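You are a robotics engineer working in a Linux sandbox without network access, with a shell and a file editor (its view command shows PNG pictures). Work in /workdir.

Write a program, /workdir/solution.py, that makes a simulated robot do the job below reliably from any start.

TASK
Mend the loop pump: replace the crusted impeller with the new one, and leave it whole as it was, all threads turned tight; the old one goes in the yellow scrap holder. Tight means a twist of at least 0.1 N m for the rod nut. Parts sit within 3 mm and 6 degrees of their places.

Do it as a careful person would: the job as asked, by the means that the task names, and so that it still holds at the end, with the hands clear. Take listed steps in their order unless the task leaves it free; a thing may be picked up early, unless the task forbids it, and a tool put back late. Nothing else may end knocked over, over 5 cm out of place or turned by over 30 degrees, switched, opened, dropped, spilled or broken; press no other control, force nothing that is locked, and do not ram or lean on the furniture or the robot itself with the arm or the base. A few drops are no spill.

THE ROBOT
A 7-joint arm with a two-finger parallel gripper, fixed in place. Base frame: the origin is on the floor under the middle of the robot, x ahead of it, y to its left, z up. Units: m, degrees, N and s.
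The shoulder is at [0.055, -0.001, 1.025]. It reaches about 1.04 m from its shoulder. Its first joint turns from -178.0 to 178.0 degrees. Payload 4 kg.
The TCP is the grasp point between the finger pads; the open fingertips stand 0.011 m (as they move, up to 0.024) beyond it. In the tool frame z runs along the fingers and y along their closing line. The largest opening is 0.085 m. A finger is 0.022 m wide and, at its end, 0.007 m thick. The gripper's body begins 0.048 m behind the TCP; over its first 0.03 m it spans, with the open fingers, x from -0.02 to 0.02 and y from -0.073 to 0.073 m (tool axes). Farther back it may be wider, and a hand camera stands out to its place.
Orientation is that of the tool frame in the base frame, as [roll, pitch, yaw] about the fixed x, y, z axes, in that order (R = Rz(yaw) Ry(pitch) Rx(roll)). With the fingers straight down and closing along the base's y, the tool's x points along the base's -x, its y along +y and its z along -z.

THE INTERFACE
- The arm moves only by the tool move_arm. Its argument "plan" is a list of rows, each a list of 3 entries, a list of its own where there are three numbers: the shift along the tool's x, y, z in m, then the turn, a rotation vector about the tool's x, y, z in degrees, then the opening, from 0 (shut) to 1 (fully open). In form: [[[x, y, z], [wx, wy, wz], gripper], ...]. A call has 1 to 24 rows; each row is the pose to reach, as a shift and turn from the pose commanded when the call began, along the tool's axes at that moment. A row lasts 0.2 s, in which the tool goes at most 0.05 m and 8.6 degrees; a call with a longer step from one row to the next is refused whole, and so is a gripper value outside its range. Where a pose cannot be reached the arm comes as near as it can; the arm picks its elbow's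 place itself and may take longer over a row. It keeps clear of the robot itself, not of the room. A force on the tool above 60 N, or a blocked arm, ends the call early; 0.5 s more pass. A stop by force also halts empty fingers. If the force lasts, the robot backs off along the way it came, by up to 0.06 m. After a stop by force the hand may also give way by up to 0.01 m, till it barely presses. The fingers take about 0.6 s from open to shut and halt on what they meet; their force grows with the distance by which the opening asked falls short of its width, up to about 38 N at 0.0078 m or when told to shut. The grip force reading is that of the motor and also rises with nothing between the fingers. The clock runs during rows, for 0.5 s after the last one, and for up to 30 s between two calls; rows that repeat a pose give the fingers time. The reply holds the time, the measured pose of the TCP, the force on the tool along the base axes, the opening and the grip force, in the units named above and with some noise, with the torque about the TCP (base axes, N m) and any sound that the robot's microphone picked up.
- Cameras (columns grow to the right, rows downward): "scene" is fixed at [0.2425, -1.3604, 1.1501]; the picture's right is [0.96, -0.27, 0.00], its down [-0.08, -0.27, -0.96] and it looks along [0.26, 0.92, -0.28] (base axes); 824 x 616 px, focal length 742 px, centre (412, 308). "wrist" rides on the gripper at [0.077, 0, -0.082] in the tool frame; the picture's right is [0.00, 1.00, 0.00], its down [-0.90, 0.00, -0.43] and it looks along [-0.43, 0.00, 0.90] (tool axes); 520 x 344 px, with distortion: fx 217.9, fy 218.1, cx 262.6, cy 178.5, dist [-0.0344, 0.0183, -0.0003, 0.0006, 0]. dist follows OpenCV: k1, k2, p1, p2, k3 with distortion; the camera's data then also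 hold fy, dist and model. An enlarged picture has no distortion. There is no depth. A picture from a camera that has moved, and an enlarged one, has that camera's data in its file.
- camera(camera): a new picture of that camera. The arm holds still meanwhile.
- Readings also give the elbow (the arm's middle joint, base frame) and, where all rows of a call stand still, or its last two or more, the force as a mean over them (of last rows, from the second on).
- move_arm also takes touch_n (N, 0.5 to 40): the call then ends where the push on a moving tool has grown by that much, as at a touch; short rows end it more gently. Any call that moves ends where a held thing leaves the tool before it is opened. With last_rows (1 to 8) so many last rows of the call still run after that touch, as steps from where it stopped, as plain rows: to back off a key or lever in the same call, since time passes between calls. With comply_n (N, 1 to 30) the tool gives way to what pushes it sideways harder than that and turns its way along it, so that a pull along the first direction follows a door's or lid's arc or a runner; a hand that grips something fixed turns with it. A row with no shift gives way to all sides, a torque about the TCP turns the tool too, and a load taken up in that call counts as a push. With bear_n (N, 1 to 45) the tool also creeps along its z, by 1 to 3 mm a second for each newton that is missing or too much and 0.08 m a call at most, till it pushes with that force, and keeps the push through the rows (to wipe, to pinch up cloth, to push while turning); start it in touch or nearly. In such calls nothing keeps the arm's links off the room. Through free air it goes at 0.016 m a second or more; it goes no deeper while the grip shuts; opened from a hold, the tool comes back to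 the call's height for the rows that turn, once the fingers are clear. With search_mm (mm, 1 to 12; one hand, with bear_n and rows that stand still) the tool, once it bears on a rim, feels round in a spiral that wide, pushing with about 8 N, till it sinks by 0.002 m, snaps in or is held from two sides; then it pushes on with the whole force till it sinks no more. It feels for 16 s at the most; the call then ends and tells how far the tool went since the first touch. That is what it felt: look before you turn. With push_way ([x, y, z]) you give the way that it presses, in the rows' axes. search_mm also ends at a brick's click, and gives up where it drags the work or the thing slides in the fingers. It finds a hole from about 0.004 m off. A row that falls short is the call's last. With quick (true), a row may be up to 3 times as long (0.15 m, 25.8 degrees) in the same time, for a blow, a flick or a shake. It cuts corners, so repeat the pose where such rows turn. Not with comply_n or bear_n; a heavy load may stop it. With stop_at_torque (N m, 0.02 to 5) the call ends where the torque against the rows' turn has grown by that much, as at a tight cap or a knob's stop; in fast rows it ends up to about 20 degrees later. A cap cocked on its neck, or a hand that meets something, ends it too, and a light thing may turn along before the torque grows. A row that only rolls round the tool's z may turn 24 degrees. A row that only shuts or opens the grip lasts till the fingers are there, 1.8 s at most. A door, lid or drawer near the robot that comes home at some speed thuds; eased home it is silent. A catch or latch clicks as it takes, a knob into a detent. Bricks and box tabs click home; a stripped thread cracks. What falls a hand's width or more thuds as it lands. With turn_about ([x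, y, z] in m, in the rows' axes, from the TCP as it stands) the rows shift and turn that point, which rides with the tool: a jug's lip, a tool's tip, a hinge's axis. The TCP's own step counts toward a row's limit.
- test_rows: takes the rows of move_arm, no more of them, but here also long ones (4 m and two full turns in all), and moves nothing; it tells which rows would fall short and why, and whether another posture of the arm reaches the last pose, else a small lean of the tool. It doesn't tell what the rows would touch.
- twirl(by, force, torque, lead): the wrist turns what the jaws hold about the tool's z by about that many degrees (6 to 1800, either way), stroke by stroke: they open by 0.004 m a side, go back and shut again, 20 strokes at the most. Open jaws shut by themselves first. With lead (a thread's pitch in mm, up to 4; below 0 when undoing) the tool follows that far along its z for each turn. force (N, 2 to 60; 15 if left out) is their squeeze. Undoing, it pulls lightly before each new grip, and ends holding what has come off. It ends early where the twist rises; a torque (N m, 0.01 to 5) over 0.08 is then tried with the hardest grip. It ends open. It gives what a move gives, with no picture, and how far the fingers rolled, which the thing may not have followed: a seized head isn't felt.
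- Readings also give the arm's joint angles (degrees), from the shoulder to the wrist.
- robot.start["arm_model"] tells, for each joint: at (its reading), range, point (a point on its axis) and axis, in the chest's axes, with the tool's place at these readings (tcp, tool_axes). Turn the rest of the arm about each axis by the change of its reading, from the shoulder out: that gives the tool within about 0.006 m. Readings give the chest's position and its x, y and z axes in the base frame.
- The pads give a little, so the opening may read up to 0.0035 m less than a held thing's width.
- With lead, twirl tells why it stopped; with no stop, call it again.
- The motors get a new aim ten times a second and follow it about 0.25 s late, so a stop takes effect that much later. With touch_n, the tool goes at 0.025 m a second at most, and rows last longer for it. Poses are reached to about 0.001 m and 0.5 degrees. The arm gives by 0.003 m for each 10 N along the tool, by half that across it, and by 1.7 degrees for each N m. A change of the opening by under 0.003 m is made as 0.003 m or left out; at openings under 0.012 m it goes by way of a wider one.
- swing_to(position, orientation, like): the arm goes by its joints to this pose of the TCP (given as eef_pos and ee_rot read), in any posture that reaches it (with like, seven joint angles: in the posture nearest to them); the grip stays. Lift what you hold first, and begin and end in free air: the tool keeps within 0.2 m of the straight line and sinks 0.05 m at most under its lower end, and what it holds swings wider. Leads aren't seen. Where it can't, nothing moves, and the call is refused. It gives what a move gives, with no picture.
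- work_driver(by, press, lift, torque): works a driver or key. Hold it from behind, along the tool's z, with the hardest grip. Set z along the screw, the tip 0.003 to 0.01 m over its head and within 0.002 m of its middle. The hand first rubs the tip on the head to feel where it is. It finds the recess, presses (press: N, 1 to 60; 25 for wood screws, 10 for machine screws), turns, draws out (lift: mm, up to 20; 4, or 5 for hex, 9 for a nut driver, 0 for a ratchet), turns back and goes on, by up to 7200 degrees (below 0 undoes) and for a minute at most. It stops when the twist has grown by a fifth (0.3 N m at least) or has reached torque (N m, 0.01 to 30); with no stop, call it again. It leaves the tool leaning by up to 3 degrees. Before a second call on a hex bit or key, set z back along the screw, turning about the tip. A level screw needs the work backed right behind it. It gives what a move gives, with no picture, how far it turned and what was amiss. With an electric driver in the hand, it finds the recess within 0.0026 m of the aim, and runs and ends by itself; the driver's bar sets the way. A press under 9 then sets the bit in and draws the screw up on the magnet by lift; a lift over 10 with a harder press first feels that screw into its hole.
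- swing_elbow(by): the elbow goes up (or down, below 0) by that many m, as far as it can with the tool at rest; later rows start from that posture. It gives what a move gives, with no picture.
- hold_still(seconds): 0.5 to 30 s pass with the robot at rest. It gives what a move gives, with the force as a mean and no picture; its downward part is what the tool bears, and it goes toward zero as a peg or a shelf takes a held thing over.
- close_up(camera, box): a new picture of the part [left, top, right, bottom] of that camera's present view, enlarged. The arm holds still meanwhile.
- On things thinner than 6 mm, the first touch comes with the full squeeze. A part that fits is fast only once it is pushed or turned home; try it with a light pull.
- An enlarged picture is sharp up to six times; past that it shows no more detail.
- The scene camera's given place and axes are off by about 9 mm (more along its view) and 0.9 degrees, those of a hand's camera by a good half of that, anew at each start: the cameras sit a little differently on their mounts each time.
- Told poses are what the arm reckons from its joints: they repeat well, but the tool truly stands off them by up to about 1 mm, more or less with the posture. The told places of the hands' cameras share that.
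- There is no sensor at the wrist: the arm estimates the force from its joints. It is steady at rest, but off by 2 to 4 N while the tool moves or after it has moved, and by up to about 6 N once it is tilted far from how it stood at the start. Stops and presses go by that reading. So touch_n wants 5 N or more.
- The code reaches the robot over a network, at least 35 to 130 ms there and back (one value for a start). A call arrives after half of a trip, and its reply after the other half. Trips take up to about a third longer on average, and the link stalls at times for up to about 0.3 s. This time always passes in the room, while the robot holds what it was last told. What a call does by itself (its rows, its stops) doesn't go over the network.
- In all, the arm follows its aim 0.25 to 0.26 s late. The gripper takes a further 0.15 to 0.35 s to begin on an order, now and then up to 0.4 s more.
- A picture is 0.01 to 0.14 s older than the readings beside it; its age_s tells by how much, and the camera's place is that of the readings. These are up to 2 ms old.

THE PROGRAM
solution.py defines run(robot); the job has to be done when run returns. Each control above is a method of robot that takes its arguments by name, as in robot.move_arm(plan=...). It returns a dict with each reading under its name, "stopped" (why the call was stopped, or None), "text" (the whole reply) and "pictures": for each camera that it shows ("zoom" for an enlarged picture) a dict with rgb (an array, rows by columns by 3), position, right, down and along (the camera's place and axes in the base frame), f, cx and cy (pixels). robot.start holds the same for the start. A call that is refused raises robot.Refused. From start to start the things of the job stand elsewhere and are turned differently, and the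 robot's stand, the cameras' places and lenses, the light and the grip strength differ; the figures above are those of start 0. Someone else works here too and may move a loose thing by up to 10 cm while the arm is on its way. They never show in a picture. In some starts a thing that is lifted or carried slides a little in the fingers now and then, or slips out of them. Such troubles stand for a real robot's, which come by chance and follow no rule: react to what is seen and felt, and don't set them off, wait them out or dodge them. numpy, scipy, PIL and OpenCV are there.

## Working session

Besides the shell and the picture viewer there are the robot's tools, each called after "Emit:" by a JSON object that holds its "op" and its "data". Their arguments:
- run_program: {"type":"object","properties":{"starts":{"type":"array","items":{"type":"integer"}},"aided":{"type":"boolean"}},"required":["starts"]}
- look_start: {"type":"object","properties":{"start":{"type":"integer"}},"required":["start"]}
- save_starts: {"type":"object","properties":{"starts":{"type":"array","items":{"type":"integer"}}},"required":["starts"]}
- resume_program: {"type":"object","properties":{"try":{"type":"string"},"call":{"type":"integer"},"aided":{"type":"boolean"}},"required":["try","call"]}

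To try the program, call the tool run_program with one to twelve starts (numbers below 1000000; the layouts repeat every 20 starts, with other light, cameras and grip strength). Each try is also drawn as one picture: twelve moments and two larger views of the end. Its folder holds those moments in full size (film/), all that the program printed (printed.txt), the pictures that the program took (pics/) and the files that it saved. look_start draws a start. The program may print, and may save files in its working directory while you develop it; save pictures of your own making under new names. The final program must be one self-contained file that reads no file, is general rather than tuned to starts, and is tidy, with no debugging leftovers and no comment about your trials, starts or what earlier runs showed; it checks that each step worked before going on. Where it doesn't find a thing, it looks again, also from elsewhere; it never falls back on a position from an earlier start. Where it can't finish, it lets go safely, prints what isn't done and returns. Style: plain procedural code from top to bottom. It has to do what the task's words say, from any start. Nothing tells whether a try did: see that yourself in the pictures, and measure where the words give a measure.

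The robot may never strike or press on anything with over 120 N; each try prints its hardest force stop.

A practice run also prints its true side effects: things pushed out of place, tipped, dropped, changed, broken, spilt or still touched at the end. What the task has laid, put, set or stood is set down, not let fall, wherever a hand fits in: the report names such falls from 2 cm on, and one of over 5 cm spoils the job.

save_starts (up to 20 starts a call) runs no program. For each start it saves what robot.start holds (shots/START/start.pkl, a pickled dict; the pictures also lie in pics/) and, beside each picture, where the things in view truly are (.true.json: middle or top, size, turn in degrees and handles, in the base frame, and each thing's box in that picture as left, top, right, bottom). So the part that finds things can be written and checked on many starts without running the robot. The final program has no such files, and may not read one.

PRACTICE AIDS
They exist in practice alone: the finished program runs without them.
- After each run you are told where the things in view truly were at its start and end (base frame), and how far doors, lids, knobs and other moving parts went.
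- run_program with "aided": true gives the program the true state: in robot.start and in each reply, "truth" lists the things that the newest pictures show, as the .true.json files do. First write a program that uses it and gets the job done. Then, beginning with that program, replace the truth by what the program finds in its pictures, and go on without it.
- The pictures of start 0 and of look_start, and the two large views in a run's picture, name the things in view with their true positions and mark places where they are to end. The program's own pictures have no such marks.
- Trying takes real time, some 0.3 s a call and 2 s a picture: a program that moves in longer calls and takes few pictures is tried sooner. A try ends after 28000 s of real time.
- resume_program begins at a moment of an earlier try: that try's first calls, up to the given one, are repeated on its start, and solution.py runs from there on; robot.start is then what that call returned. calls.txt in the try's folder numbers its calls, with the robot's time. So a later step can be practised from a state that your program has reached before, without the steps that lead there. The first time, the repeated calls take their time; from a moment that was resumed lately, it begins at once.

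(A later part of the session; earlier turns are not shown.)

Emit:
{"op": "run_program", "data": {"starts": [60,62,63,67,70,71,74,75,77,79,96,113]}}

```text
start 60: the program ran to its end; ended at 1247 s after 661 calls; force stops 0; side effects: none; picture: runs/037_start60/film.png
truly, at the start (base frame, m): loop pump middle [0.421, -0.5, 0.823], turned -136.0 degrees; new impeller middle [0.432, -0.809, 0.754], turned -100.0 degrees; pump cover middle [0.423, -0.502, 0.811], turned -136.0 degrees; reservoir tube middle [0.423, -0.502, 0.856], turned -136.0 degrees; reservoir top middle [0.43, -0.509, 0.897], turned -136.0 degrees; rod nut middle [0.451, -0.531, 0.907], turned -136.0 degrees; rod nut middle [0.434, -0.464, 0.907], turned -136.0 degrees; rod nut middle [0.384, -0.512, 0.907], turned -136.0 degrees; yellow scrap holder top [0.585, -0.28, 0.744], turned -90.0 degrees; drip towel middle [0.37, -0.227, 0.76], its own corners [[0.311, -0.199, 0.741], [0.344, -0.313, 0.741], [0.413, -0.321, 0.741], [0.466, -0.112, 0.742]], 29% lying open
truly, at the end (base frame, m): loop pump middle [0.422, -0.5, 0.823], turned -136.0 degrees; pump cover middle [0.424, -0.501, 0.811], turned -136.0 degrees; reservoir tube middle [0.424, -0.501, 0.856], turned -137.0 degrees; reservoir top middle [0.431, -0.509, 0.897], turned -136.0 degrees; rod nut middle [0.452, -0.531, 0.907], turned -135.0 degrees; rod nut middle [0.435, -0.463, 0.907], turned -144.0 degrees; rod nut middle [0.385, -0.511, 0.907], turned -152.0 degrees; crusted impeller middle [0.582, -0.279, 0.754], turned -89.0 degrees; yellow scrap holder top [0.585, -0.28, 0.744], turned -90.0 degrees; drip towel middle [0.37, -0.227, 0.76], its own corners [[0.311, -0.199, 0.741], [0.344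, -0.313, 0.741], [0.413, -0.321, 0.741], [0.466, -0.112, 0.742]], 29% lying open; leaflet middle [0.808, -0.546, 0.873], turned -81.0 degrees; blue spares tray middle [0.447, -0.83, 0.746], turned -100.0 degrees
The new impeller is in, the pump is whole and tight, and the old impeller is in the scrap holder.

start 62: the program ran to its end; ended at 1220 s after 656 calls; force stops 0; side effects: none; picture: runs/037_start62/film.png
truly, at the start (base frame, m): loop pump middle [0.343, -0.434, 0.823], turned -38.0 degrees; new impeller middle [0.449, -0.746, 0.754], turned -74.0 degrees; pump cover middle [0.344, -0.432, 0.811], turned -38.0 degrees; reservoir tube middle [0.344, -0.432, 0.856], turned -38.0 degrees; reservoir top middle [0.35, -0.424, 0.897], turned -38.0 degrees; rod nut middle [0.369, -0.4, 0.907], turned -38.0 degrees; rod nut middle [0.305, -0.426, 0.907], turned -38.0 degrees; rod nut middle [0.36, -0.469, 0.907], turned -38.0 degrees; yellow scrap holder top [0.585, -0.23, 0.744], turned -90.0 degrees; drip towel middle [0.37, -0.177, 0.76], its own corners [[0.311, -0.149, 0.741], [0.344, -0.263, 0.741], [0.413, -0.271, 0.741], [0.466, -0.062, 0.742]], 29% lying open
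truly, at the end (base frame, m): loop pump middle [0.344, -0.434, 0.823], turned -38.0 degrees; pump cover middle [0.346, -0.432, 0.811], turned -38.0 degrees; reservoir tube middle [0.346, -0.432, 0.856], turned -38.0 degrees; reservoir top middle [0.352, -0.424, 0.897], turned -38.0 degrees; rod nut middle [0.37, -0.401, 0.907], turned -47.0 degrees; rod nut middle [0.306, -0.427, 0.907], turned -10.0 degrees; rod nut middle [0.361, -0.469, 0.907], turned -14.0 degrees; crusted impeller middle [0.583, -0.232, 0.754], turned -90.0 degrees; drip towel middle [0.37, -0.177, 0.76], its own corners [[0.311, -0.149, 0.741], [0.344, -0.263, 0.741], [0.413, -0.271, 0.741], [0.466, -0.062, 0.742]], 29% lying open; leaflet middle [0.692, -0.531, 0.873], turned -99.0 degrees
The new impeller is in, the pump is whole and tight, and the old impeller is in the scrap holder.

start 63: the program ran to its end; ended at 1258 s after 671 calls; force stops 0; side effects: none; picture: runs/037_start63/film.png
truly, at the start (base frame, m): loop pump middle [0.377, -0.431, 0.823], turned -174.0 degrees; new impeller middle [0.52, -0.678, 0.754], turned -71.0 degrees; pump cover middle [0.378, -0.434, 0.811], turned -174.0 degrees; reservoir tube middle [0.378, -0.434, 0.856], turned -174.0 degrees; reservoir top middle [0.379, -0.444, 0.897], turned -174.0 degrees; rod nut middle [0.382, -0.474, 0.907], turned -174.0 degrees; rod nut middle [0.41, -0.41, 0.907], turned -174.0 degrees; rod nut middle [0.341, -0.418, 0.907], turned -174.0 degrees; yellow scrap holder top [0.635, -0.13, 0.744], turned -90.0 degrees
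truly, at the end (base frame, m): loop pump middle [0.378, -0.431, 0.823], turned -174.0 degrees; pump cover middle [0.379, -0.434, 0.811], turned -174.0 degrees; reservoir tube middle [0.378, -0.434, 0.856], turned -174.0 degrees; reservoir top middle [0.38, -0.444, 0.897], turned -174.0 degrees; rod nut middle [0.382, -0.474, 0.907], turned 170.0 degrees; rod nut middle [0.41, -0.41, 0.907], turned 175.0 degrees; rod nut middle [0.341, -0.418, 0.907], turned -150.0 degrees; crusted impeller middle [0.633, -0.133, 0.754], turned -90.0 degrees; yellow scrap holder top [0.635, -0.13, 0.744], turned -90.0 degrees; leaflet middle [0.742, -0.377, 0.873], turned -103.0 degrees; blue spares tray middle [0.542, -0.69, 0.746], turned -71.0 degrees
The new impeller is in, the pump is whole and tight, and the old impeller is in the scrap holder.

start 67: the program ran to its end; ended at 1266 s after 672 calls; force stops 0; side effects: none; picture: runs/037_start67/film.png
truly, at the start (base frame, m): loop pump middle [0.413, -0.276, 0.823], turned -138.0 degrees; new impeller middle [0.465, -0.6, 0.754], turned -78.0 degrees; pump cover middle [0.415, -0.278, 0.811], turned -138.0 degrees; reservoir tube middle [0.415, -0.278, 0.856], turned -138.0 degrees; reservoir top middle [0.421, -0.286, 0.897], turned -138.0 degrees; rod nut middle [0.441, -0.308, 0.907], turned -138.0 degrees; rod nut middle [0.427, -0.24, 0.907], turned -138.0 degrees; rod nut middle [0.375, -0.287, 0.907], turned -138.0 degrees; yellow scrap holder top [0.585, -0.08, 0.744], turned -90.0 degrees
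truly, at the end (base frame, m): loop pump middle [0.413, -0.275, 0.823], turned -139.0 degrees; pump cover middle [0.415, -0.278, 0.811], turned -138.0 degrees; reservoir tube middle [0.415, -0.278, 0.856], turned -138.0 degrees; reservoir top middle [0.421, -0.285, 0.897], turned -138.0 degrees; rod nut middle [0.441, -0.308, 0.907], turned -125.0 degrees; rod nut middle [0.427, -0.24, 0.907], turned -121.0 degrees; rod nut middle [0.375, -0.286, 0.907], turned -135.0 degrees; crusted impeller middle [0.582, -0.083, 0.754], turned -90.0 degrees; yellow scrap holder top [0.585, -0.08, 0.744], turned -90.0 degrees; drip towel middle [0.37, -0.027, 0.76], its own corners [[0.311, 0.001, 0.741], [0.344, -0.113, 0.741], [0.413, -0.121, 0.741], [0.466, 0.088, 0.742]], 29% lying open; leaflet middle [0.804, -0.29, 0.873], turned -98.0 degrees
The new impeller is in, the pump is whole and tight, and the old impeller is in the scrap holder.

start 70: the program ran to its end; ended at 1336 s after 703 calls; force stops 0; side effects: none; picture: runs/037_start70/film.png
truly, at the start (base frame, m): loop pump middle [0.406, -0.378, 0.823], turned -94.0 degrees; new impeller middle [0.476, -0.757, 0.754], turned -64.0 degrees; pump cover middle [0.408, -0.378, 0.811], turned -94.0 degrees; reservoir tube middle [0.408, -0.378, 0.856], turned -94.0 degrees; reservoir top middle [0.418, -0.379, 0.897], turned -94.0 degrees; rod nut middle [0.448, -0.381, 0.907], turned -94.0 degrees; rod nut middle [0.391, -0.342, 0.907], turned -94.0 degrees; rod nut middle [0.386, -0.411, 0.907], turned -94.0 degrees; yellow scrap holder top [0.585, -0.18, 0.744], turned -90.0 degrees
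truly, at the end (base frame, m): loop pump middle [0.405, -0.378, 0.823], turned -94.0 degrees; pump cover middle [0.408, -0.378, 0.811], turned -94.0 degrees; reservoir tube middle [0.409, -0.378, 0.856], turned -94.0 degrees; reservoir top middle [0.419, -0.379, 0.897], turned -94.0 degrees; rod nut middle [0.448, -0.381, 0.907], turned -94.0 degrees; rod nut middle [0.391, -0.342, 0.907], turned -94.0 degrees; rod nut middle [0.386, -0.411, 0.907], turned 127.0 degrees; crusted impeller middle [0.584, -0.182, 0.754], turned -89.0 degrees; yellow scrap holder top [0.585, -0.18, 0.744], turned -90.0 degrees; drip towel middle [0.37, -0.127, 0.76], its own corners [[0.311, -0.099, 0.741], [0.344, -0.213, 0.741], [0.413, -0.221, 0.741], [0.466, -0.012, 0.742]], 29% lying open; leaflet middle [0.79, -0.458, 0.873], turned -109.0 degrees
The new impeller is in, the pump is whole and tight, and the old impeller is in the scrap holder.

start 71: the program ran to its end; ended at 1248 s after 679 calls; force stops 0; side effects: none; picture: runs/037_start71/film.png
truly, at the start (base frame, m): loop pump middle [0.42, -0.293, 0.823], turned -21.0 degrees; new impeller middle [0.502, -0.606, 0.754], turned -75.0 degrees; pump cover middle [0.421, -0.29, 0.811], turned -21.0 degrees; reservoir tube middle [0.421, -0.29, 0.856], turned -21.0 degrees; reservoir top middle [0.425, -0.281, 0.897], turned -21.0 degrees; rod nut middle [0.435, -0.253, 0.907], turned -21.0 degrees; rod nut middle [0.382, -0.296, 0.907], turned -21.0 degrees; rod nut middle [0.447, -0.321, 0.907], turned -21.0 degrees; yellow scrap holder top [0.635, -0.08, 0.744], turned -90.0 degrees
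truly, at the end (base frame, m): loop pump middle [0.42, -0.293, 0.823], turned -21.0 degrees; pump cover middle [0.421, -0.29, 0.811], turned -62.0 degrees; reservoir tube middle [0.421, -0.291, 0.856], turned -21.0 degrees; reservoir top middle [0.425, -0.281, 0.897], turned -21.0 degrees; rod nut middle [0.435, -0.253, 0.907], turned 18.0 degrees; rod nut middle [0.381, -0.297, 0.907], turned 23.0 degrees; rod nut middle [0.446, -0.321, 0.907], turned 0.0 degrees; crusted impeller middle [0.633, -0.084, 0.754], turned -89.0 degrees; yellow scrap holder top [0.635, -0.08, 0.744], turned -90.0 degrees; drip towel middle [0.42, -0.027, 0.76], its own corners [[0.361, 0.001, 0.741], [0.394, -0.113, 0.741], [0.463, -0.121, 0.741], [0.516, 0.088, 0.742]], 29% lying open
The new impeller is in, the pump is whole and tight, and the old impeller is in the scrap holder.

start 74: the program ran to its end; ended at 1357 s after 724 calls; force stops 0; side effects: none; picture: runs/037_start74/film.png
truly, at the start (base frame, m): loop pump middle [0.527, -0.481, 0.823], turned -110.0 degrees; new impeller middle [0.415, -0.697, 0.754], turned -71.0 degrees; pump cover middle [0.53, -0.482, 0.811], turned -110.0 degrees; reservoir tube middle [0.53, -0.482, 0.856], turned -110.0 degrees; reservoir top middle [0.539, -0.485, 0.897], turned -110.0 degrees; rod nut middle [0.568, -0.495, 0.907], turned -110.0 degrees; rod nut middle [0.523, -0.442, 0.907], turned -110.0 degrees; rod nut middle [0.499, -0.508, 0.907], turned -110.0 degrees; yellow scrap holder top [0.585, -0.18, 0.744], turned -90.0 degrees; drip towel middle [0.37, -0.127, 0.76], its own corners [[0.311, -0.099, 0.741], [0.344, -0.213, 0.741], [0.413, -0.221, 0.741], [0.466, -0.012, 0.742]], 29% lying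 open
truly, at the end (base frame, m): loop pump middle [0.526, -0.479, 0.823], turned -110.0 degrees; pump cover middle [0.528, -0.48, 0.811], turned -133.0 degrees; reservoir tube middle [0.529, -0.48, 0.856], turned -109.0 degrees; reservoir top middle [0.538, -0.483, 0.897], turned -110.0 degrees; rod nut middle [0.566, -0.493, 0.907], turned -90.0 degrees; rod nut middle [0.521, -0.44, 0.907], turned -136.0 degrees; rod nut middle [0.498, -0.505, 0.907], turned -98.0 degrees; crusted impeller middle [0.583, -0.181, 0.754], turned -89.0 degrees; yellow scrap holder top [0.585, -0.18, 0.744], turned -90.0 degrees; leaflet middle [0.805, -0.345, 0.873], turned -105.0 degrees; blue spares tray middle [0.438, -0.708, 0.746], turned -71.0 degrees
The new impeller is in, the pump is whole and tight, and the old impeller is in the scrap holder.

start 75: the program ran to its end; ended at 1252 s after 655 calls; force stops 0; side effects: none; picture: runs/037_start75/film.png
truly, at the start (base frame, m): loop pump middle [0.433, -0.312, 0.823], turned -102.0 degrees; new impeller middle [0.411, -0.667, 0.754], turned -108.0 degrees; pump cover middle [0.436, -0.312, 0.811], turned -102.0 degrees; reservoir tube middle [0.436, -0.312, 0.856], turned -102.0 degrees; reservoir top middle [0.446, -0.314, 0.897], turned -102.0 degrees; rod nut middle [0.475, -0.321, 0.907], turned -102.0 degrees; rod nut middle [0.424, -0.274, 0.907], turned -102.0 degrees; rod nut middle [0.409, -0.342, 0.907], turned -102.0 degrees; yellow scrap holder top [0.585, -0.13, 0.744], turned -90.0 degrees; drip towel middle [0.37, -0.077, 0.76], its own corners [[0.311, -0.049, 0.741], [0.344, -0.163, 0.741], [0.413, -0.171, 0.741], [0.466, 0.038, 0.742]], 29% lying open
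truly, at the end (base frame, m): loop pump middle [0.434, -0.312, 0.823], turned -102.0 degrees; pump cover middle [0.436, -0.313, 0.811], turned -102.0 degrees; reservoir tube middle [0.436, -0.313, 0.856], turned -102.0 degrees; reservoir top middle [0.445, -0.315, 0.897], turned -102.0 degrees; rod nut middle [0.475, -0.321, 0.907], turned -86.0 degrees; rod nut middle [0.424, -0.274, 0.907], turned -85.0 degrees; rod nut middle [0.409, -0.342, 0.907], turned -94.0 degrees; crusted impeller middle [0.584, -0.131, 0.754], turned -179.0 degrees; yellow scrap holder top [0.585, -0.13, 0.744], turned -90.0 degrees; leaflet middle [0.663, -0.425, 0.873], turned -85.0 degrees; drip towel middle [0.37, -0.077, 0.76], its own corners [[0.311, -0.049, 0.741], [0.344, -0.163, 0.741], [0.413, -0.171, 0.741], [0.466, 0.038, 0.742]], 29% lying open
The new impeller is in, the pump is whole and tight, and the old impeller is in the scrap holder.

start 77: the program ran to its end; ended at 1314 s after 674 calls; force stops 0; side effects: none; picture: runs/037_start77/film.png
truly, at the start (base frame, m): loop pump middle [0.368, -0.515, 0.823], turned -40.0 degrees; new impeller middle [0.464, -0.701, 0.754], turned -116.0 degrees; pump cover middle [0.369, -0.513, 0.811], turned -40.0 degrees; reservoir tube middle [0.369, -0.513, 0.856], turned -40.0 degrees; reservoir top middle [0.376, -0.505, 0.897], turned -40.0 degrees; rod nut middle [0.395, -0.482, 0.907], turned -40.0 degrees; rod nut middle [0.33, -0.506, 0.907], turned -40.0 degrees; rod nut middle [0.383, -0.55, 0.907], turned -40.0 degrees; yellow scrap holder top [0.635, -0.18, 0.744], turned -90.0 degrees
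truly, at the end (base frame, m): loop pump middle [0.369, -0.515, 0.823], turned -40.0 degrees; pump cover middle [0.371, -0.512, 0.811], turned -40.0 degrees; reservoir tube middle [0.371, -0.512, 0.856], turned -39.0 degrees; reservoir top middle [0.377, -0.505, 0.897], turned -40.0 degrees; rod nut middle [0.396, -0.482, 0.907], turned -12.0 degrees; rod nut middle [0.331, -0.505, 0.907], turned -19.0 degrees; rod nut middle [0.384, -0.55, 0.907], turned -16.0 degrees; crusted impeller middle [0.633, -0.183, 0.754], turned -91.0 degrees; blue spares tray middle [0.472, -0.725, 0.746], turned -116.0 degrees; leaflet middle [0.741, -0.492, 0.873], turned -102.0 degrees
The new impeller is in, the pump is whole and tight, and the old impeller is in the scrap holder.

start 79: the program ran to its end; ended at 1535 s after 759 calls; force stops 0; side effects: none; picture: runs/037_start79/film.png
truly, at the start (base frame, m): loop pump middle [0.527, -0.499, 0.823], turned -77.0 degrees; new impeller middle [0.451, -0.697, 0.754], turned -64.0 degrees; pump cover middle [0.529, -0.498, 0.811], turned -77.0 degrees; reservoir tube middle [0.529, -0.498, 0.856], turned -77.0 degrees; reservoir top middle [0.539, -0.496, 0.897], turned -77.0 degrees; rod nut middle [0.568, -0.489, 0.907], turned -77.0 degrees; rod nut middle [0.502, -0.469, 0.907], turned -77.0 degrees; rod nut middle [0.518, -0.536, 0.907], turned -77.0 degrees; yellow scrap holder top [0.585, -0.18, 0.744], turned -90.0 degrees
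truly, at the end (base frame, m): loop pump middle [0.524, -0.496, 0.823], turned -77.0 degrees; pump cover middle [0.527, -0.496, 0.811], turned -75.0 degrees; reservoir tube middle [0.527, -0.496, 0.856], turned -77.0 degrees; reservoir top middle [0.537, -0.493, 0.897], turned -77.0 degrees; rod nut middle [0.566, -0.486, 0.907], turned -85.0 degrees; rod nut middle [0.5, -0.466, 0.907], turned -43.0 degrees; rod nut middle [0.515, -0.533, 0.907], turned -52.0 degrees; crusted impeller middle [0.584, -0.183, 0.754], turned -85.0 degrees; yellow scrap holder top [0.585, -0.18, 0.744], turned -90.0 degrees; leaflet middle [0.801, -0.474, 0.873], turned -105.0 degrees; blue spares tray middle [0.475, -0.705, 0.746], turned -64.0 degrees
The new impeller is in, the pump is whole and tight, and the old impeller is in the scrap holder.

start 96: the program ran to its end; ended at 1296 s after 667 calls; force stops 0; side effects: none; picture: runs/037_start96/film.png
truly, at the start (base frame, m): loop pump middle [0.485, -0.451, 0.823], turned -37.0 degrees; new impeller middle [0.605, -0.702, 0.754], turned -115.0 degrees; pump cover middle [0.487, -0.449, 0.811], turned -37.0 degrees; reservoir tube middle [0.487, -0.449, 0.856], turned -37.0 degrees; reservoir top middle [0.493, -0.441, 0.897], turned -37.0 degrees; rod nut middle [0.511, -0.417, 0.907], turned -37.0 degrees; rod nut middle [0.447, -0.444, 0.907], turned -37.0 degrees; rod nut middle [0.502, -0.486, 0.907], turned -37.0 degrees; yellow scrap holder top [0.735, -0.18, 0.744], turned -90.0 degrees; drip towel middle [0.52, -0.127, 0.76], its own corners [[0.461, -0.099, 0.741], [0.494, -0.213, 0.741], [0.563, -0.22, 0.741], [0.616, -0.012, 0.742]], 29% lying open
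truly, at the end (base frame, m): loop pump middle [0.485, -0.451, 0.823], turned -37.0 degrees; pump cover middle [0.487, -0.448, 0.811], turned -37.0 degrees; reservoir tube middle [0.487, -0.449, 0.856], turned -38.0 degrees; reservoir top middle [0.493, -0.441, 0.897], turned -37.0 degrees; rod nut middle [0.511, -0.417, 0.907], turned -46.0 degrees; rod nut middle [0.447, -0.443, 0.907], turned -51.0 degrees; rod nut middle [0.502, -0.485, 0.907], turned -97.0 degrees; crusted impeller middle [0.734, -0.183, 0.754], turned -156.0 degrees; blue spares tray middle [0.614, -0.726, 0.746], turned -115.0 degrees; drip towel middle [0.52, -0.127, 0.76], its own corners [[0.461, -0.099, 0.741], [0.494, -0.213, 0.741], [0.563, -0.22, 0.741], [0.616, -0.012, 0.742]], 29% lying open
The new impeller is in, the pump is whole and tight, and the old impeller is in the scrap holder.

start 113: the program ran to its end; ended at 1298 s after 669 calls; force stops 0; side effects: none; picture: runs/037_start113/film.png
truly, at the start (base frame, m): loop pump middle [0.433, -0.376, 0.823], turned -167.0 degrees; new impeller middle [0.456, -0.673, 0.754], turned -126.0 degrees; pump cover middle [0.433, -0.379, 0.811], turned -167.0 degrees; reservoir tube middle [0.433, -0.379, 0.856], turned -167.0 degrees; reservoir top middle [0.435, -0.388, 0.897], turned -167.0 degrees; rod nut middle [0.443, -0.418, 0.907], turned -167.0 degrees; rod nut middle [0.462, -0.351, 0.907], turned -167.0 degrees; rod nut middle [0.395, -0.367, 0.907], turned -167.0 degrees; yellow scrap holder top [0.585, -0.13, 0.744], turned -90.0 degrees
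truly, at the end (base frame, m): loop pump middle [0.432, -0.377, 0.823], turned -167.0 degrees; pump cover middle [0.434, -0.379, 0.811], turned -168.0 degrees; reservoir tube middle [0.434, -0.379, 0.856], turned -168.0 degrees; reservoir top middle [0.435, -0.389, 0.897], turned -167.0 degrees; rod nut middle [0.442, -0.418, 0.907], turned -138.0 degrees; rod nut middle [0.462, -0.352, 0.907], turned 137.0 degrees; rod nut middle [0.395, -0.367, 0.907], turned -139.0 degrees; crusted impeller middle [0.586, -0.132, 0.754], turned -91.0 degrees; yellow scrap holder top [0.585, -0.13, 0.744], turned -90.0 degrees; leaflet middle [0.712, -0.335, 0.873], turned -103.0 degrees; drip towel middle [0.37, -0.077, 0.76], its own corners [[0.311, -0.049, 0.741], [0.344, -0.163, 0.741], [0.413, -0.171, 0.741], [0.466, 0.038, 0.742]], 29% lying open; blue spares tray middle [0.46, -0.699, 0.746], turned -126.0 degrees
The new impeller is in, the pump is whole and tight, and the old impeller is in the scrap holder.
```

```bash
cd /workdir && wc -l solution.py && python3 -m py_compile solution.py && echo ok && ls runs | tail -15 && for d in runs/037_start*; do echo "== $d $(wc -l < $d/calls.txt)"; cat $d/printed.txt | tail -8; done
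```

```text
1622 solution.py
ok
035_start19
035_start4
036_start10
037_start113
037_start60
037_start62
037_start63
037_start67
037_start70
037_start71
037_start74
037_start75
037_start77
037_start79
037_start96
== runs/037_start113 669
The new impeller is in, the pump is whole and tight, and the old impeller is in the scrap holder.
== runs/037_start60 661
The new impeller is in, the pump is whole and tight, and the old impeller is in the scrap holder.
== runs/037_start62 656
The new impeller is in, the pump is whole and tight, and the old impeller is in the scrap holder.
== runs/037_start63 671
The new impeller is in, the pump is whole and tight, and the old impeller is in the scrap holder.
== runs/037_start67 672
The new impeller is in, the pump is whole and tight, and the old impeller is in the scrap holder.
== runs/037_start70 703
The new impeller is in, the pump is whole and tight, and the old impeller is in the scrap holder.
== runs/037_start71 679
The new impeller is in, the pump is whole and tight, and the old impeller is in the scrap holder.
== runs/037_start74 724
The new impeller is in, the pump is whole and tight, and the old impeller is in the scrap holder.
== runs/037_start75 655
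The new impeller is in, the pump is whole and tight, and the old impeller is in the scrap holder.
== runs/037_start77 674
The new impeller is in, the pump is whole and tight, and the old impeller is in the scrap holder.
== runs/037_start79 759
The new impeller is in, the pump is whole and tight, and the old impeller is in the scrap holder.
== runs/037_start96 667
The new impeller is in, the pump is whole and tight, and the old impeller is in the scrap holder.
```

View /workdir/runs/037_start79/film.png

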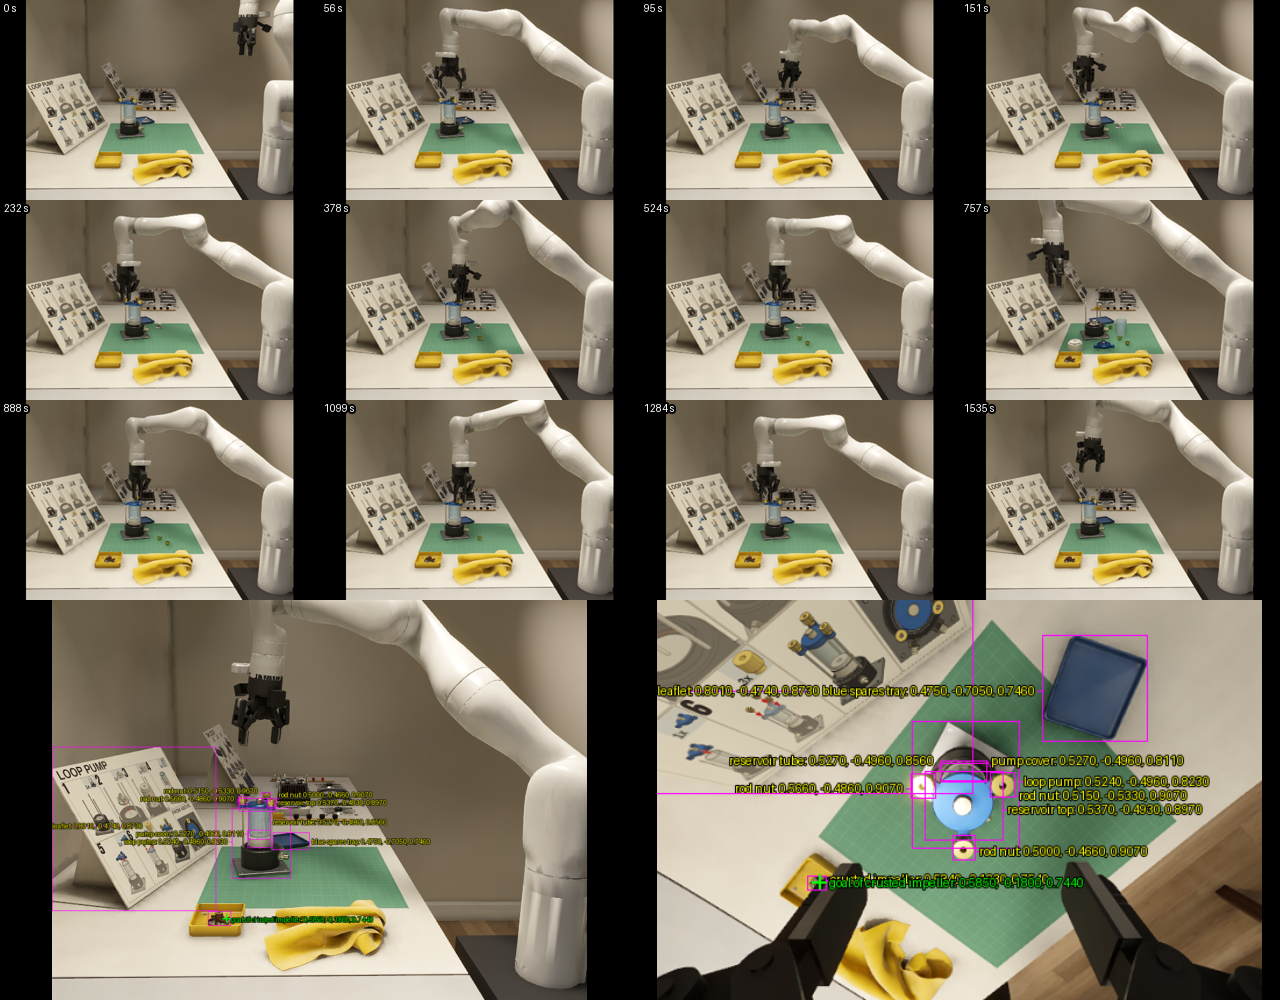

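```bash
cd /workdir && head -5 runs/037_start79/calls.txt | cut -c1-300; ls runs/037_start79 | head; for d in runs/037_start*; do echo "== $d"; grep -n -i -E "thud|left the|leaves|slip|crack|fell|drop|sound" $d/calls.txt | cut -c1-200 | head -5; done
```

```text
1 1.3 s move_arm
2 10.0 s swing_to
3 11.1 s hold_still
4 11.2 s close_up
5 11.4 s close_up
calls.txt
film
film.png
pics
printed.txt
solution.py
== runs/037_start113
== runs/037_start60
== runs/037_start62
== runs/037_start63
== runs/037_start67
== runs/037_start70
== runs/037_start71
== runs/037_start74
== runs/037_start75
== runs/037_start77
== runs/037_start79
== runs/037_start96
```

```bash
cd /workdir && for d in runs/037_start*; do echo "== $d pics=$(ls $d/pics/*.png | wc -l) $(awk '{print $3}' $d/calls.txt | sed 's/(.*//' | sort | uniq -c | sort -rn | head -8 | awk '{printf "%s=%s ", $2, $1}')"; done
```

```text
== runs/037_start113 pics=104 s=669 
== runs/037_start60 pics=103 s=661 
== runs/037_start62 pics=102 s=656 
== runs/037_start63 pics=104 s=671 
== runs/037_start67 pics=104 s=672 
== runs/037_start70 pics=110 s=703 
== runs/037_start71 pics=108 s=679 
== runs/037_start74 pics=112 s=724 
== runs/037_start75 pics=102 s=655 
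== runs/037_start77 pics=105 s=674 
== runs/037_start79 pics=118 s=759 
== runs/037_start96 pics=102 s=667 
```

```bash
cd /workdir && for d in runs/037_start*; do echo "== $d $(awk '{print $4}' $d/calls.txt | sort | uniq -c | sort -rn | head -8 | awk '{printf "%s=%s ", $2, $1}')"; done; sed -n 1,400p runs/037_start70/calls.txt | awk '{$1=$1};1' | grep -v -E "^[0-9]+ [0-9.]+ s [a-z_]+$" | head; grep -n "^def " solution.py | wc -l; sed -n '/^def run/,$p' solution.py
```

```text
== runs/037_start113 move_arm=470 close_up=102 hold_still=87 twirl=6 swing_to=4 
== runs/037_start60 move_arm=463 close_up=101 hold_still=87 twirl=6 swing_to=4 
== runs/037_start62 move_arm=461 close_up=100 hold_still=85 twirl=6 swing_to=4 
== runs/037_start63 move_arm=471 close_up=102 hold_still=87 twirl=7 swing_to=4 
== runs/037_start67 move_arm=471 close_up=102 hold_still=87 twirl=8 swing_to=4 
== runs/037_start70 move_arm=489 close_up=108 hold_still=93 swing_to=7 twirl=6 
== runs/037_start71 move_arm=469 close_up=106 hold_still=91 swing_to=7 twirl=6 
== runs/037_start74 move_arm=506 close_up=110 hold_still=95 swing_to=7 twirl=6 
== runs/037_start75 move_arm=460 close_up=100 hold_still=85 twirl=6 swing_to=4 
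== runs/037_start77 move_arm=474 close_up=103 hold_still=87 twirl=6 swing_to=4 
== runs/037_start79 move_arm=522 close_up=116 hold_still=102 swing_to=10 twirl=9 
== runs/037_start96 move_arm=471 close_up=100 hold_still=86 twirl=6 swing_to=4 
148
def run(robot):
    prepare(robot)
    stack = [pump.cover, pump.tube, pump.top]
    steps = [('find the things', get_bearings), ('make ready', make_ready)]
    steps += [('fetch the new impeller', bring_near, pump.new)]
    steps += [(f'take off the {part.name}', remove, part) for part in (*pump.nuts, *stack[::-1], pump.old)]
    steps += [(f'fit the {part.name}', install, part) for part in (pump.new, *stack)]
    steps += [(f'run down the {nut.name}', do_up, nut) for nut in pump.nuts[::-1]]
    steps += [(f'tighten the {nut.name}', tighten, nut) for nut in pump.nuts[::-1]]
    steps += [('look the pump over in its place', finish)]
    for done, (_, *step) in enumerate(steps):
        try:
            persist(*step)
        except (Stuck, robot.Refused) as trouble:
            print(f'Stopped: {trouble}. Not done:', '; '.join(name for name, *_ in steps[done:]))
            let_go_safely()
            return
    print('The new impeller is in, the pump is whole and tight, and the old impeller is in the scrap holder.')
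```

```bash
cd /workdir && ls runs/037_start70/pics | grep png | tr '\n' ' '; echo; ls runs/037_start62/pics | grep png | tr '\n' ' '; ls dev
```

```text
000_scene.png 000_wrist.png 005_zoom.png 006_zoom.png 007_zoom.png 008_zoom.png 009_zoom.png 013_zoom.png 017_zoom.png 020_zoom.png 024_zoom.png 027_zoom.png 031_zoom.png 034_zoom.png 038_zoom.png 043_zoom.png 048_zoom.png 053_zoom.png 058_zoom.png 075_zoom.png 080_zoom.png 089_zoom.png 098_zoom.png 107_zoom.png 115_zoom.png 124_zoom.png 134_zoom.png 154_zoom.png 158_zoom.png 166_zoom.png 174_zoom.png 182_zoom.png 190_zoom.png 198_zoom.png 208_zoom.png 227_zoom.png 231_zoom.png 239_zoom.png 246_zoom.png 254_zoom.png 262_zoom.png 269_zoom.png 279_zoom.png 297_zoom.png 313_zoom.png 329_zoom.png 346_zoom.png 363_zoom.png 367_zoom.png 371_zoom.png 379_zoom.png 380_zoom.png 391_zoom.png 399_zoom.png 400_zoom.png 411_zoom.png 419_zoom.png 420_zoom.png 431_zoom.png 439_zoom.png 440_zoom.png 441_zoom.png 449_zoom.png 458_zoom.png 462_zoom.png 466_zoom.png 470_zoom.png 473_zoom.png 477_zoom.png 482_zoom.png 499_zoom.png 509_zoom.png 510_zoom.png 511_zoom.png 519_zoom.png 529_zoom.png 537_zoom.png 544_zoom.png 552_zoom.png 559_zoom.png 568_zoom.png 578_zoom.png 579_zoom.png 580_zoom.png 588_zoom.png 598_zoom.png 606_zoom.png 613_zoom.png 620_zoom.png 628_zoom.png 638_zoom.png 646_zoom.png 647_zoom.png 648_zoom.png 657_zoom.png 667_zoom.png 674_zoom.png 681_zoom.png 689_zoom.png 696_zoom.png 705_zoom.png 709_zoom.png 716_zoom.png 724_zoom.png 728_zoom.png 734_zoom.png 742_zoom.png 746_zoom.png 753_zoom.png 761_zoom.png 
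000_scene.png 000_wrist.png 005_zoom.png 006_zoom.png 007_zoom.png 008_zoom.png 009_zoom.png 013_zoom.png 017_zoom.png 020_zoom.png 024_zoom.png 027_zoom.png 031_zoom.png 034_zoom.png 038_zoom.png 043_zoom.png 048_zoom.png 052_zoom.png 057_zoom.png 075_zoom.png 080_zoom.png 089_zoom.png 098_zoom.png 107_zoom.png 115_zoom.png 124_zoom.png 134_zoom.png 154_zoom.png 158_zoom.png 166_zoom.png 174_zoom.png 182_zoom.png 190_zoom.png 198_zoom.png 208_zoom.png 227_zoom.png 231_zoom.png 239_zoom.png 246_zoom.png 254_zoom.png 262_zoom.png 269_zoom.png 279_zoom.png 296_zoom.png 312_zoom.png 328_zoom.png 345_zoom.png 362_zoom.png 366_zoom.png 370_zoom.png 378_zoom.png 379_zoom.png 390_zoom.png 398_zoom.png 399_zoom.png 410_zoom.png 418_zoom.png 419_zoom.png 430_zoom.png 438_zoom.png 439_zoom.png 440_zoom.png 448_zoom.png 456_zoom.png 457_zoom.png 459_zoom.png 467_zoom.png 477_zoom.png 485_zoom.png 492_zoom.png 500_zoom.png 507_zoom.png 516_zoom.png 526_zoom.png 527_zoom.png 528_zoom.png 536_zoom.png 547_zoom.png 554_zoom.png 561_zoom.png 569_zoom.png 576_zoom.png 586_zoom.png 595_zoom.png 596_zoom.png 597_zoom.png 605_zoom.png 615_zoom.png 623_zoom.png 630_zoom.png 637_zoom.png 644_zoom.png 654_zoom.png 658_zoom.png 665_zoom.png 673_zoom.png 677_zoom.png 685_zoom.png 693_zoom.png 697_zoom.png 704_zoom.png 713_zoom.png build.sh
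cal.pkl
cal2.pkl
d18.py
d19.py
dr.py
e1.py
e2.py
e3.py
e4.py
e5.py
ed.py
final.sh
j.py
l.sh
lg.sh
lib0.py
lib1.py
mk.sh
mos.py
multi.sh
names.py
o0.txt
o1.txt
off.py
ov.py
p.py
rec.py
roll.py
st.sh
t1.py
t10.py
t11.py
t12.py
t13.py
t14.py
t15.py
t2.py
t20.py
t21.py
t22.py
t22_a.txt
t22_b.txt
t23.py
t24.py
t25.py
t3.py
t30.py
t31.py
t32.py
t33.py
t34.py
t4.py
t5.py
t6.py
t7.py
t8.py
t9.py
v0.py
x1.py
x10.py
x2.py
x3.py
x4.py
x5.py
x6.py
x7.py
x8.py
x9.py
```

```bash
cd /workdir && for s in 70 71 74 79; do echo "== $s"; grep -n swing_to runs/037_start$s/calls.txt | awk '{printf "%s(%s s) ", $1, $2}'; echo; ls runs/037_start$s/pics | grep zoom.png | cut -c1-3 | tr '\n' ' '; echo; done; echo 62; grep -n swing_to runs/037_start62/calls.txt | awk '{printf "%s(%s s) ", $1, $2}'
python3 - <<'E'
from PIL import Image, ImageDraw
def mos(run, names, out, cols=4, w=400):
    ims=[]
    for n in names:
        im=Image.open(f'runs/{run}/pics/{n:03d}_zoom.png').convert('RGB')
        im.thumbnail((w,w*3//4))
        ImageDraw.Draw(im).text((4,4),str(n),fill=(255,0,0))
        ims.append(im)
    rows=(len(ims)+cols-1)//cols
    M=Image.new('RGB',(cols*w,rows*w*3//4))
    for i,im in enumerate(ims): M.paste(im,((i%cols)*w,(i//cols)*w*3//4))
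    M.save(out)
mos('037_start70',[48,53,58,441,449,458,462,466,470,473,477,482,499,509,510,511],'/tmp/m70.png')
E
```

```text
== 70
2:2(11.1 s) 34:34(57.0 s) 38:38(61.7 s) 42:42(66.7 s) 412:412(733.8 s) 416:416(738.8 s) 420:420(743.8 s) 
005 006 007 008 009 013 017 020 024 027 031 034 038 043 048 053 058 075 080 089 098 107 115 124 134 154 158 166 174 182 190 198 208 227 231 239 246 254 262 269 279 297 313 329 346 363 367 371 379 380 391 399 400 411 419 420 431 439 440 441 449 458 462 466 470 473 477 482 499 509 510 511 519 529 537 544 552 559 568 578 579 580 588 598 606 613 620 628 638 646 647 648 657 667 674 681 689 696 705 709 716 724 728 734 742 746 753 761 
== 71
2:2(11.3 s) 34:34(53.6 s) 38:38(58.3 s) 42:42(63.2 s) 347:347(608.9 s) 351:351(613.6 s) 355:355(618.8 s) 
005 006 007 008 009 013 017 020 024 027 031 034 038 043 048 052 058 075 080 089 098 107 115 124 134 154 158 167 175 183 191 199 209 227 232 239 247 255 262 270 280 297 312 328 345 362 366 371 379 380 391 395 399 403 406 410 415 423 424 434 443 444 454 462 463 465 473 481 482 483 492 502 509 517 524 532 541 550 551 552 561 571 578 586 593 600 611 619 620 621 629 640 647 654 661 669 678 682 689 698 702 709 717 721 729 737 
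== 74
2:2(12.3 s) 46:46(78.7 s) 50:50(82.7 s) 54:54(87.0 s) 368:368(670.3 s) 372:372(674.4 s) 376:376(678.6 s) 
005 006 007 008 009 013 017 020 024 027 031 034 038 043 060 065 069 074 092 096 106 115 123 132 140 151 170 174 182 190 198 206 214 224 234 252 256 264 272 279 287 294 304 321 337 353 370 386 391 395 403 404 415 419 423 427 430 434 439 454 462 463 474 482 483 494 502 503 504 512 520 521 522 531 541 549 556 563 571 580 589 590 591 600 610 617 625 632 639 650 658 659 660 668 678 686 693 700 708 717 721 728 737 741 747 755 759 765 774 785 
== 79
2:2(10.0 s) 45:45(82.6 s) 49:49(87.0 s) 53:53(91.5 s) 61:61(101.3 s) 65:65(105.8 s) 69:69(110.3 s) 389:389(736.5 s) 393:393(741.0 s) 397:397(745.4 s) 
005 006 007 008 012 016 019 023 026 030 033 037 043 059 064 068 073 078 083 087 091 096 101 118 122 131 139 147 155 163 173 192 196 204 212 220 228 235 245 264 268 275 283 291 299 306 316 334 350 365 382 399 403 408 416 417 427 439 443 447 450 455 462 471 472 483 491 492 502 511 512 513 521 530 531 532 541 551 559 566 573 581 591 599 600 601 610 620 627 635 642 649 659 668 669 670 678 688 696 703 710 718 727 731 738 746 750 758 765 772 781 785 792 799 807 820 
62
2:2(13.0 s) 34:34(56.4 s) 38:38(60.8 s) 42:42(64.9 s) 
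```

View /tmp/m70.png

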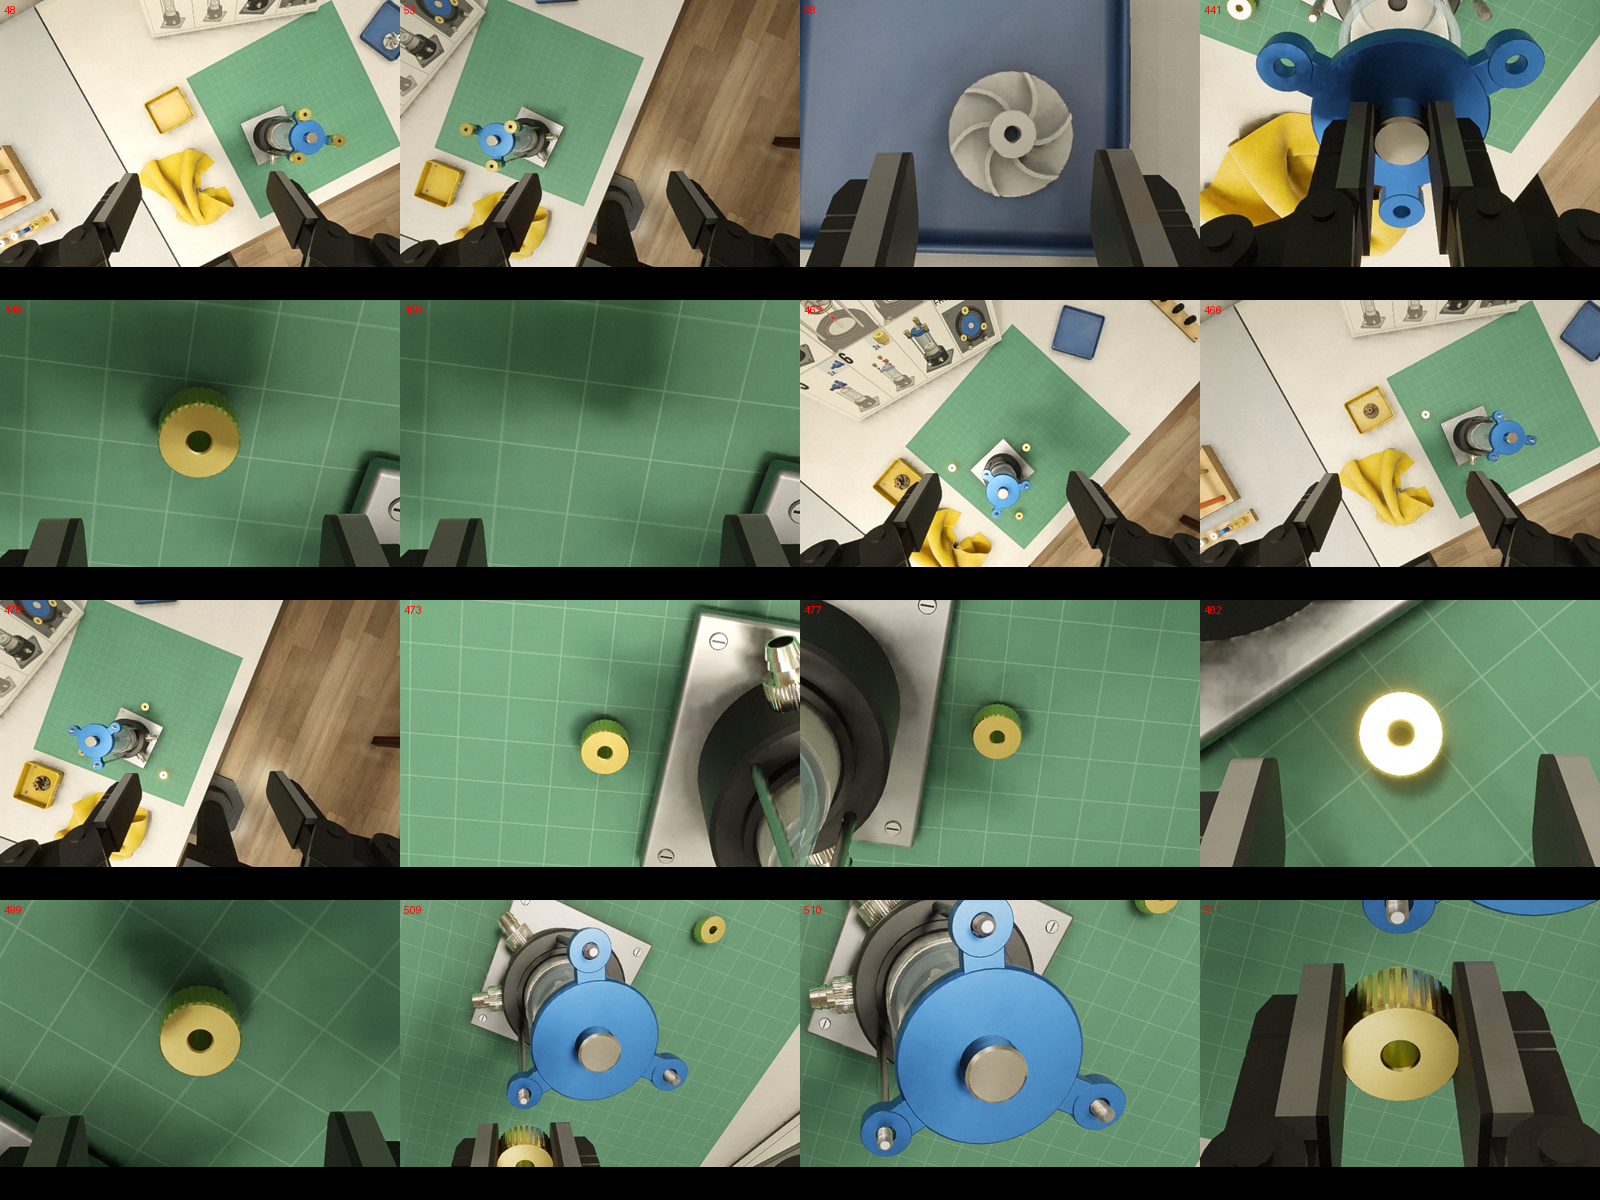

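```bash
cd /workdir && python3 - <<'E'
from PIL import Image, ImageDraw
def mos(items, out, cols=6, w=300):
    ims=[]
    for run,n in items:
        im=Image.open(f'runs/037_start{run}/pics/{n:03d}_zoom.png').convert('RGB')
        im.thumbnail((w,w*2//3))
        ImageDraw.Draw(im).text((4,4),f'{run}:{n}',fill=(255,0,0))
        ims.append(im)
    rows=(len(ims)+cols-1)//cols
    M=Image.new('RGB',(cols*w,rows*w*2//3))
    for i,im in enumerate(ims): M.paste(im,((i%cols)*w,(i//cols)*w*2//3))
    M.save(out)
it=[(71,n) for n in (366,371,379,380,391,395,399,403,406,410,415,423)]
it+=[(74,n) for n in (391,395,403,404,415,419,423,427,430,434,439,454)]
it+=[(79,n) for n in (408,416,417,427,439,443,447,450,455,462,471,472)]
it+=[(79,n) for n in (64,68,73,78,83,87,91,96,101,118,122,131)]
mos(it,'/tmp/m71.png')
E
sed -n 340,362p runs/037_start71/calls.txt | tr '\n' ';'; echo; sed -n 362,392p runs/037_start74/calls.txt | tr '\n' ';'; echo;  sed -n 372,410p runs/037_start79/calls.txt | tr '\n' ';'; echo; sed -n 400,425p runs/037_start70/calls.txt | tr '\n' ';'
```

```text
340 598.0 s move_arm;341 600.3 s move_arm;342 602.2 s move_arm;343 603.3 s move_arm;344 604.4 s hold_still;345 604.4 s close_up;346 606.2 s move_arm;347 608.9 s swing_to;348 610.0 s hold_still;349 610.0 s close_up;350 610.8 s move_arm;351 613.6 s swing_to;352 614.6 s hold_still;353 614.7 s close_up;354 615.5 s move_arm;355 618.8 s swing_to;356 619.9 s hold_still;357 619.9 s close_up;358 623.5 s move_arm;359 624.5 s hold_still;360 624.6 s close_up;361 629.1 s move_arm;362 630.1 s move_arm;
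362 661.9 s move_arm;363 663.5 s move_arm;364 664.8 s move_arm;365 665.8 s hold_still;366 665.9 s close_up;367 667.8 s move_arm;368 670.3 s swing_to;369 671.4 s hold_still;370 671.5 s close_up;371 672.2 s move_arm;372 674.4 s swing_to;373 675.4 s hold_still;374 675.5 s close_up;375 676.3 s move_arm;376 678.6 s swing_to;377 679.6 s hold_still;378 679.7 s close_up;379 682.5 s move_arm;380 683.6 s hold_still;381 683.6 s close_up;382 688.4 s move_arm;383 689.3 s move_arm;384 690.4 s hold_still;385 690.4 s close_up;386 692.5 s move_arm;387 693.7 s move_arm;388 694.8 s hold_still;389 694.8 s close_up;390 696.2 s move_arm;391 698.1 s move_arm;392 699.9 s move_arm;
372 701.9 s move_arm;373 703.5 s move_arm;374 706.8 s move_arm;375 708.0 s move_arm;376 710.7 s move_arm;377 714.3 s move_arm;378 715.7 s move_arm;379 716.8 s hold_still;380 716.9 s close_up;381 718.3 s move_arm;382 720.5 s move_arm;383 722.2 s move_arm;384 723.2 s move_arm;385 724.7 s move_arm;386 726.5 s move_arm;387 727.7 s move_arm;388 728.9 s move_arm;389 736.5 s swing_to;390 737.6 s hold_still;391 737.7 s close_up;392 738.5 s move_arm;393 741.0 s swing_to;394 742.1 s hold_still;395 742.2 s close_up;396 743.0 s move_arm;397 745.4 s swing_to;398 746.5 s hold_still;399 746.7 s close_up;400 749.7 s move_arm;401 750.9 s hold_still;402 751.0 s close_up;403 755.7 s move_arm;404 756.7 s move_arm;405 757.8 s hold_still;406 757.9 s close_up;407 767.4 s move_arm;408 768.9 s move_arm;409 769.7 s move_arm;410 774.4 s move_arm;
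400 712.4 s move_arm;401 713.5 s hold_still;402 713.6 s close_up;403 715.0 s move_arm;404 717.0 s move_arm;405 718.4 s move_arm;406 719.5 s move_arm;407 722.7 s move_arm;408 724.3 s move_arm;409 725.4 s hold_still;410 725.5 s close_up;411 727.5 s move_arm;412 733.8 s swing_to;413 734.9 s hold_still;414 735.0 s close_up;415 735.9 s move_arm;416 738.8 s swing_to;417 739.8 s hold_still;418 739.9 s close_up;419 740.7 s move_arm;420 743.8 s swing_to;421 744.8 s hold_still;422 744.9 s close_up;423 748.3 s move_arm;424 749.4 s hold_still;425 749.5 s close_up;
```

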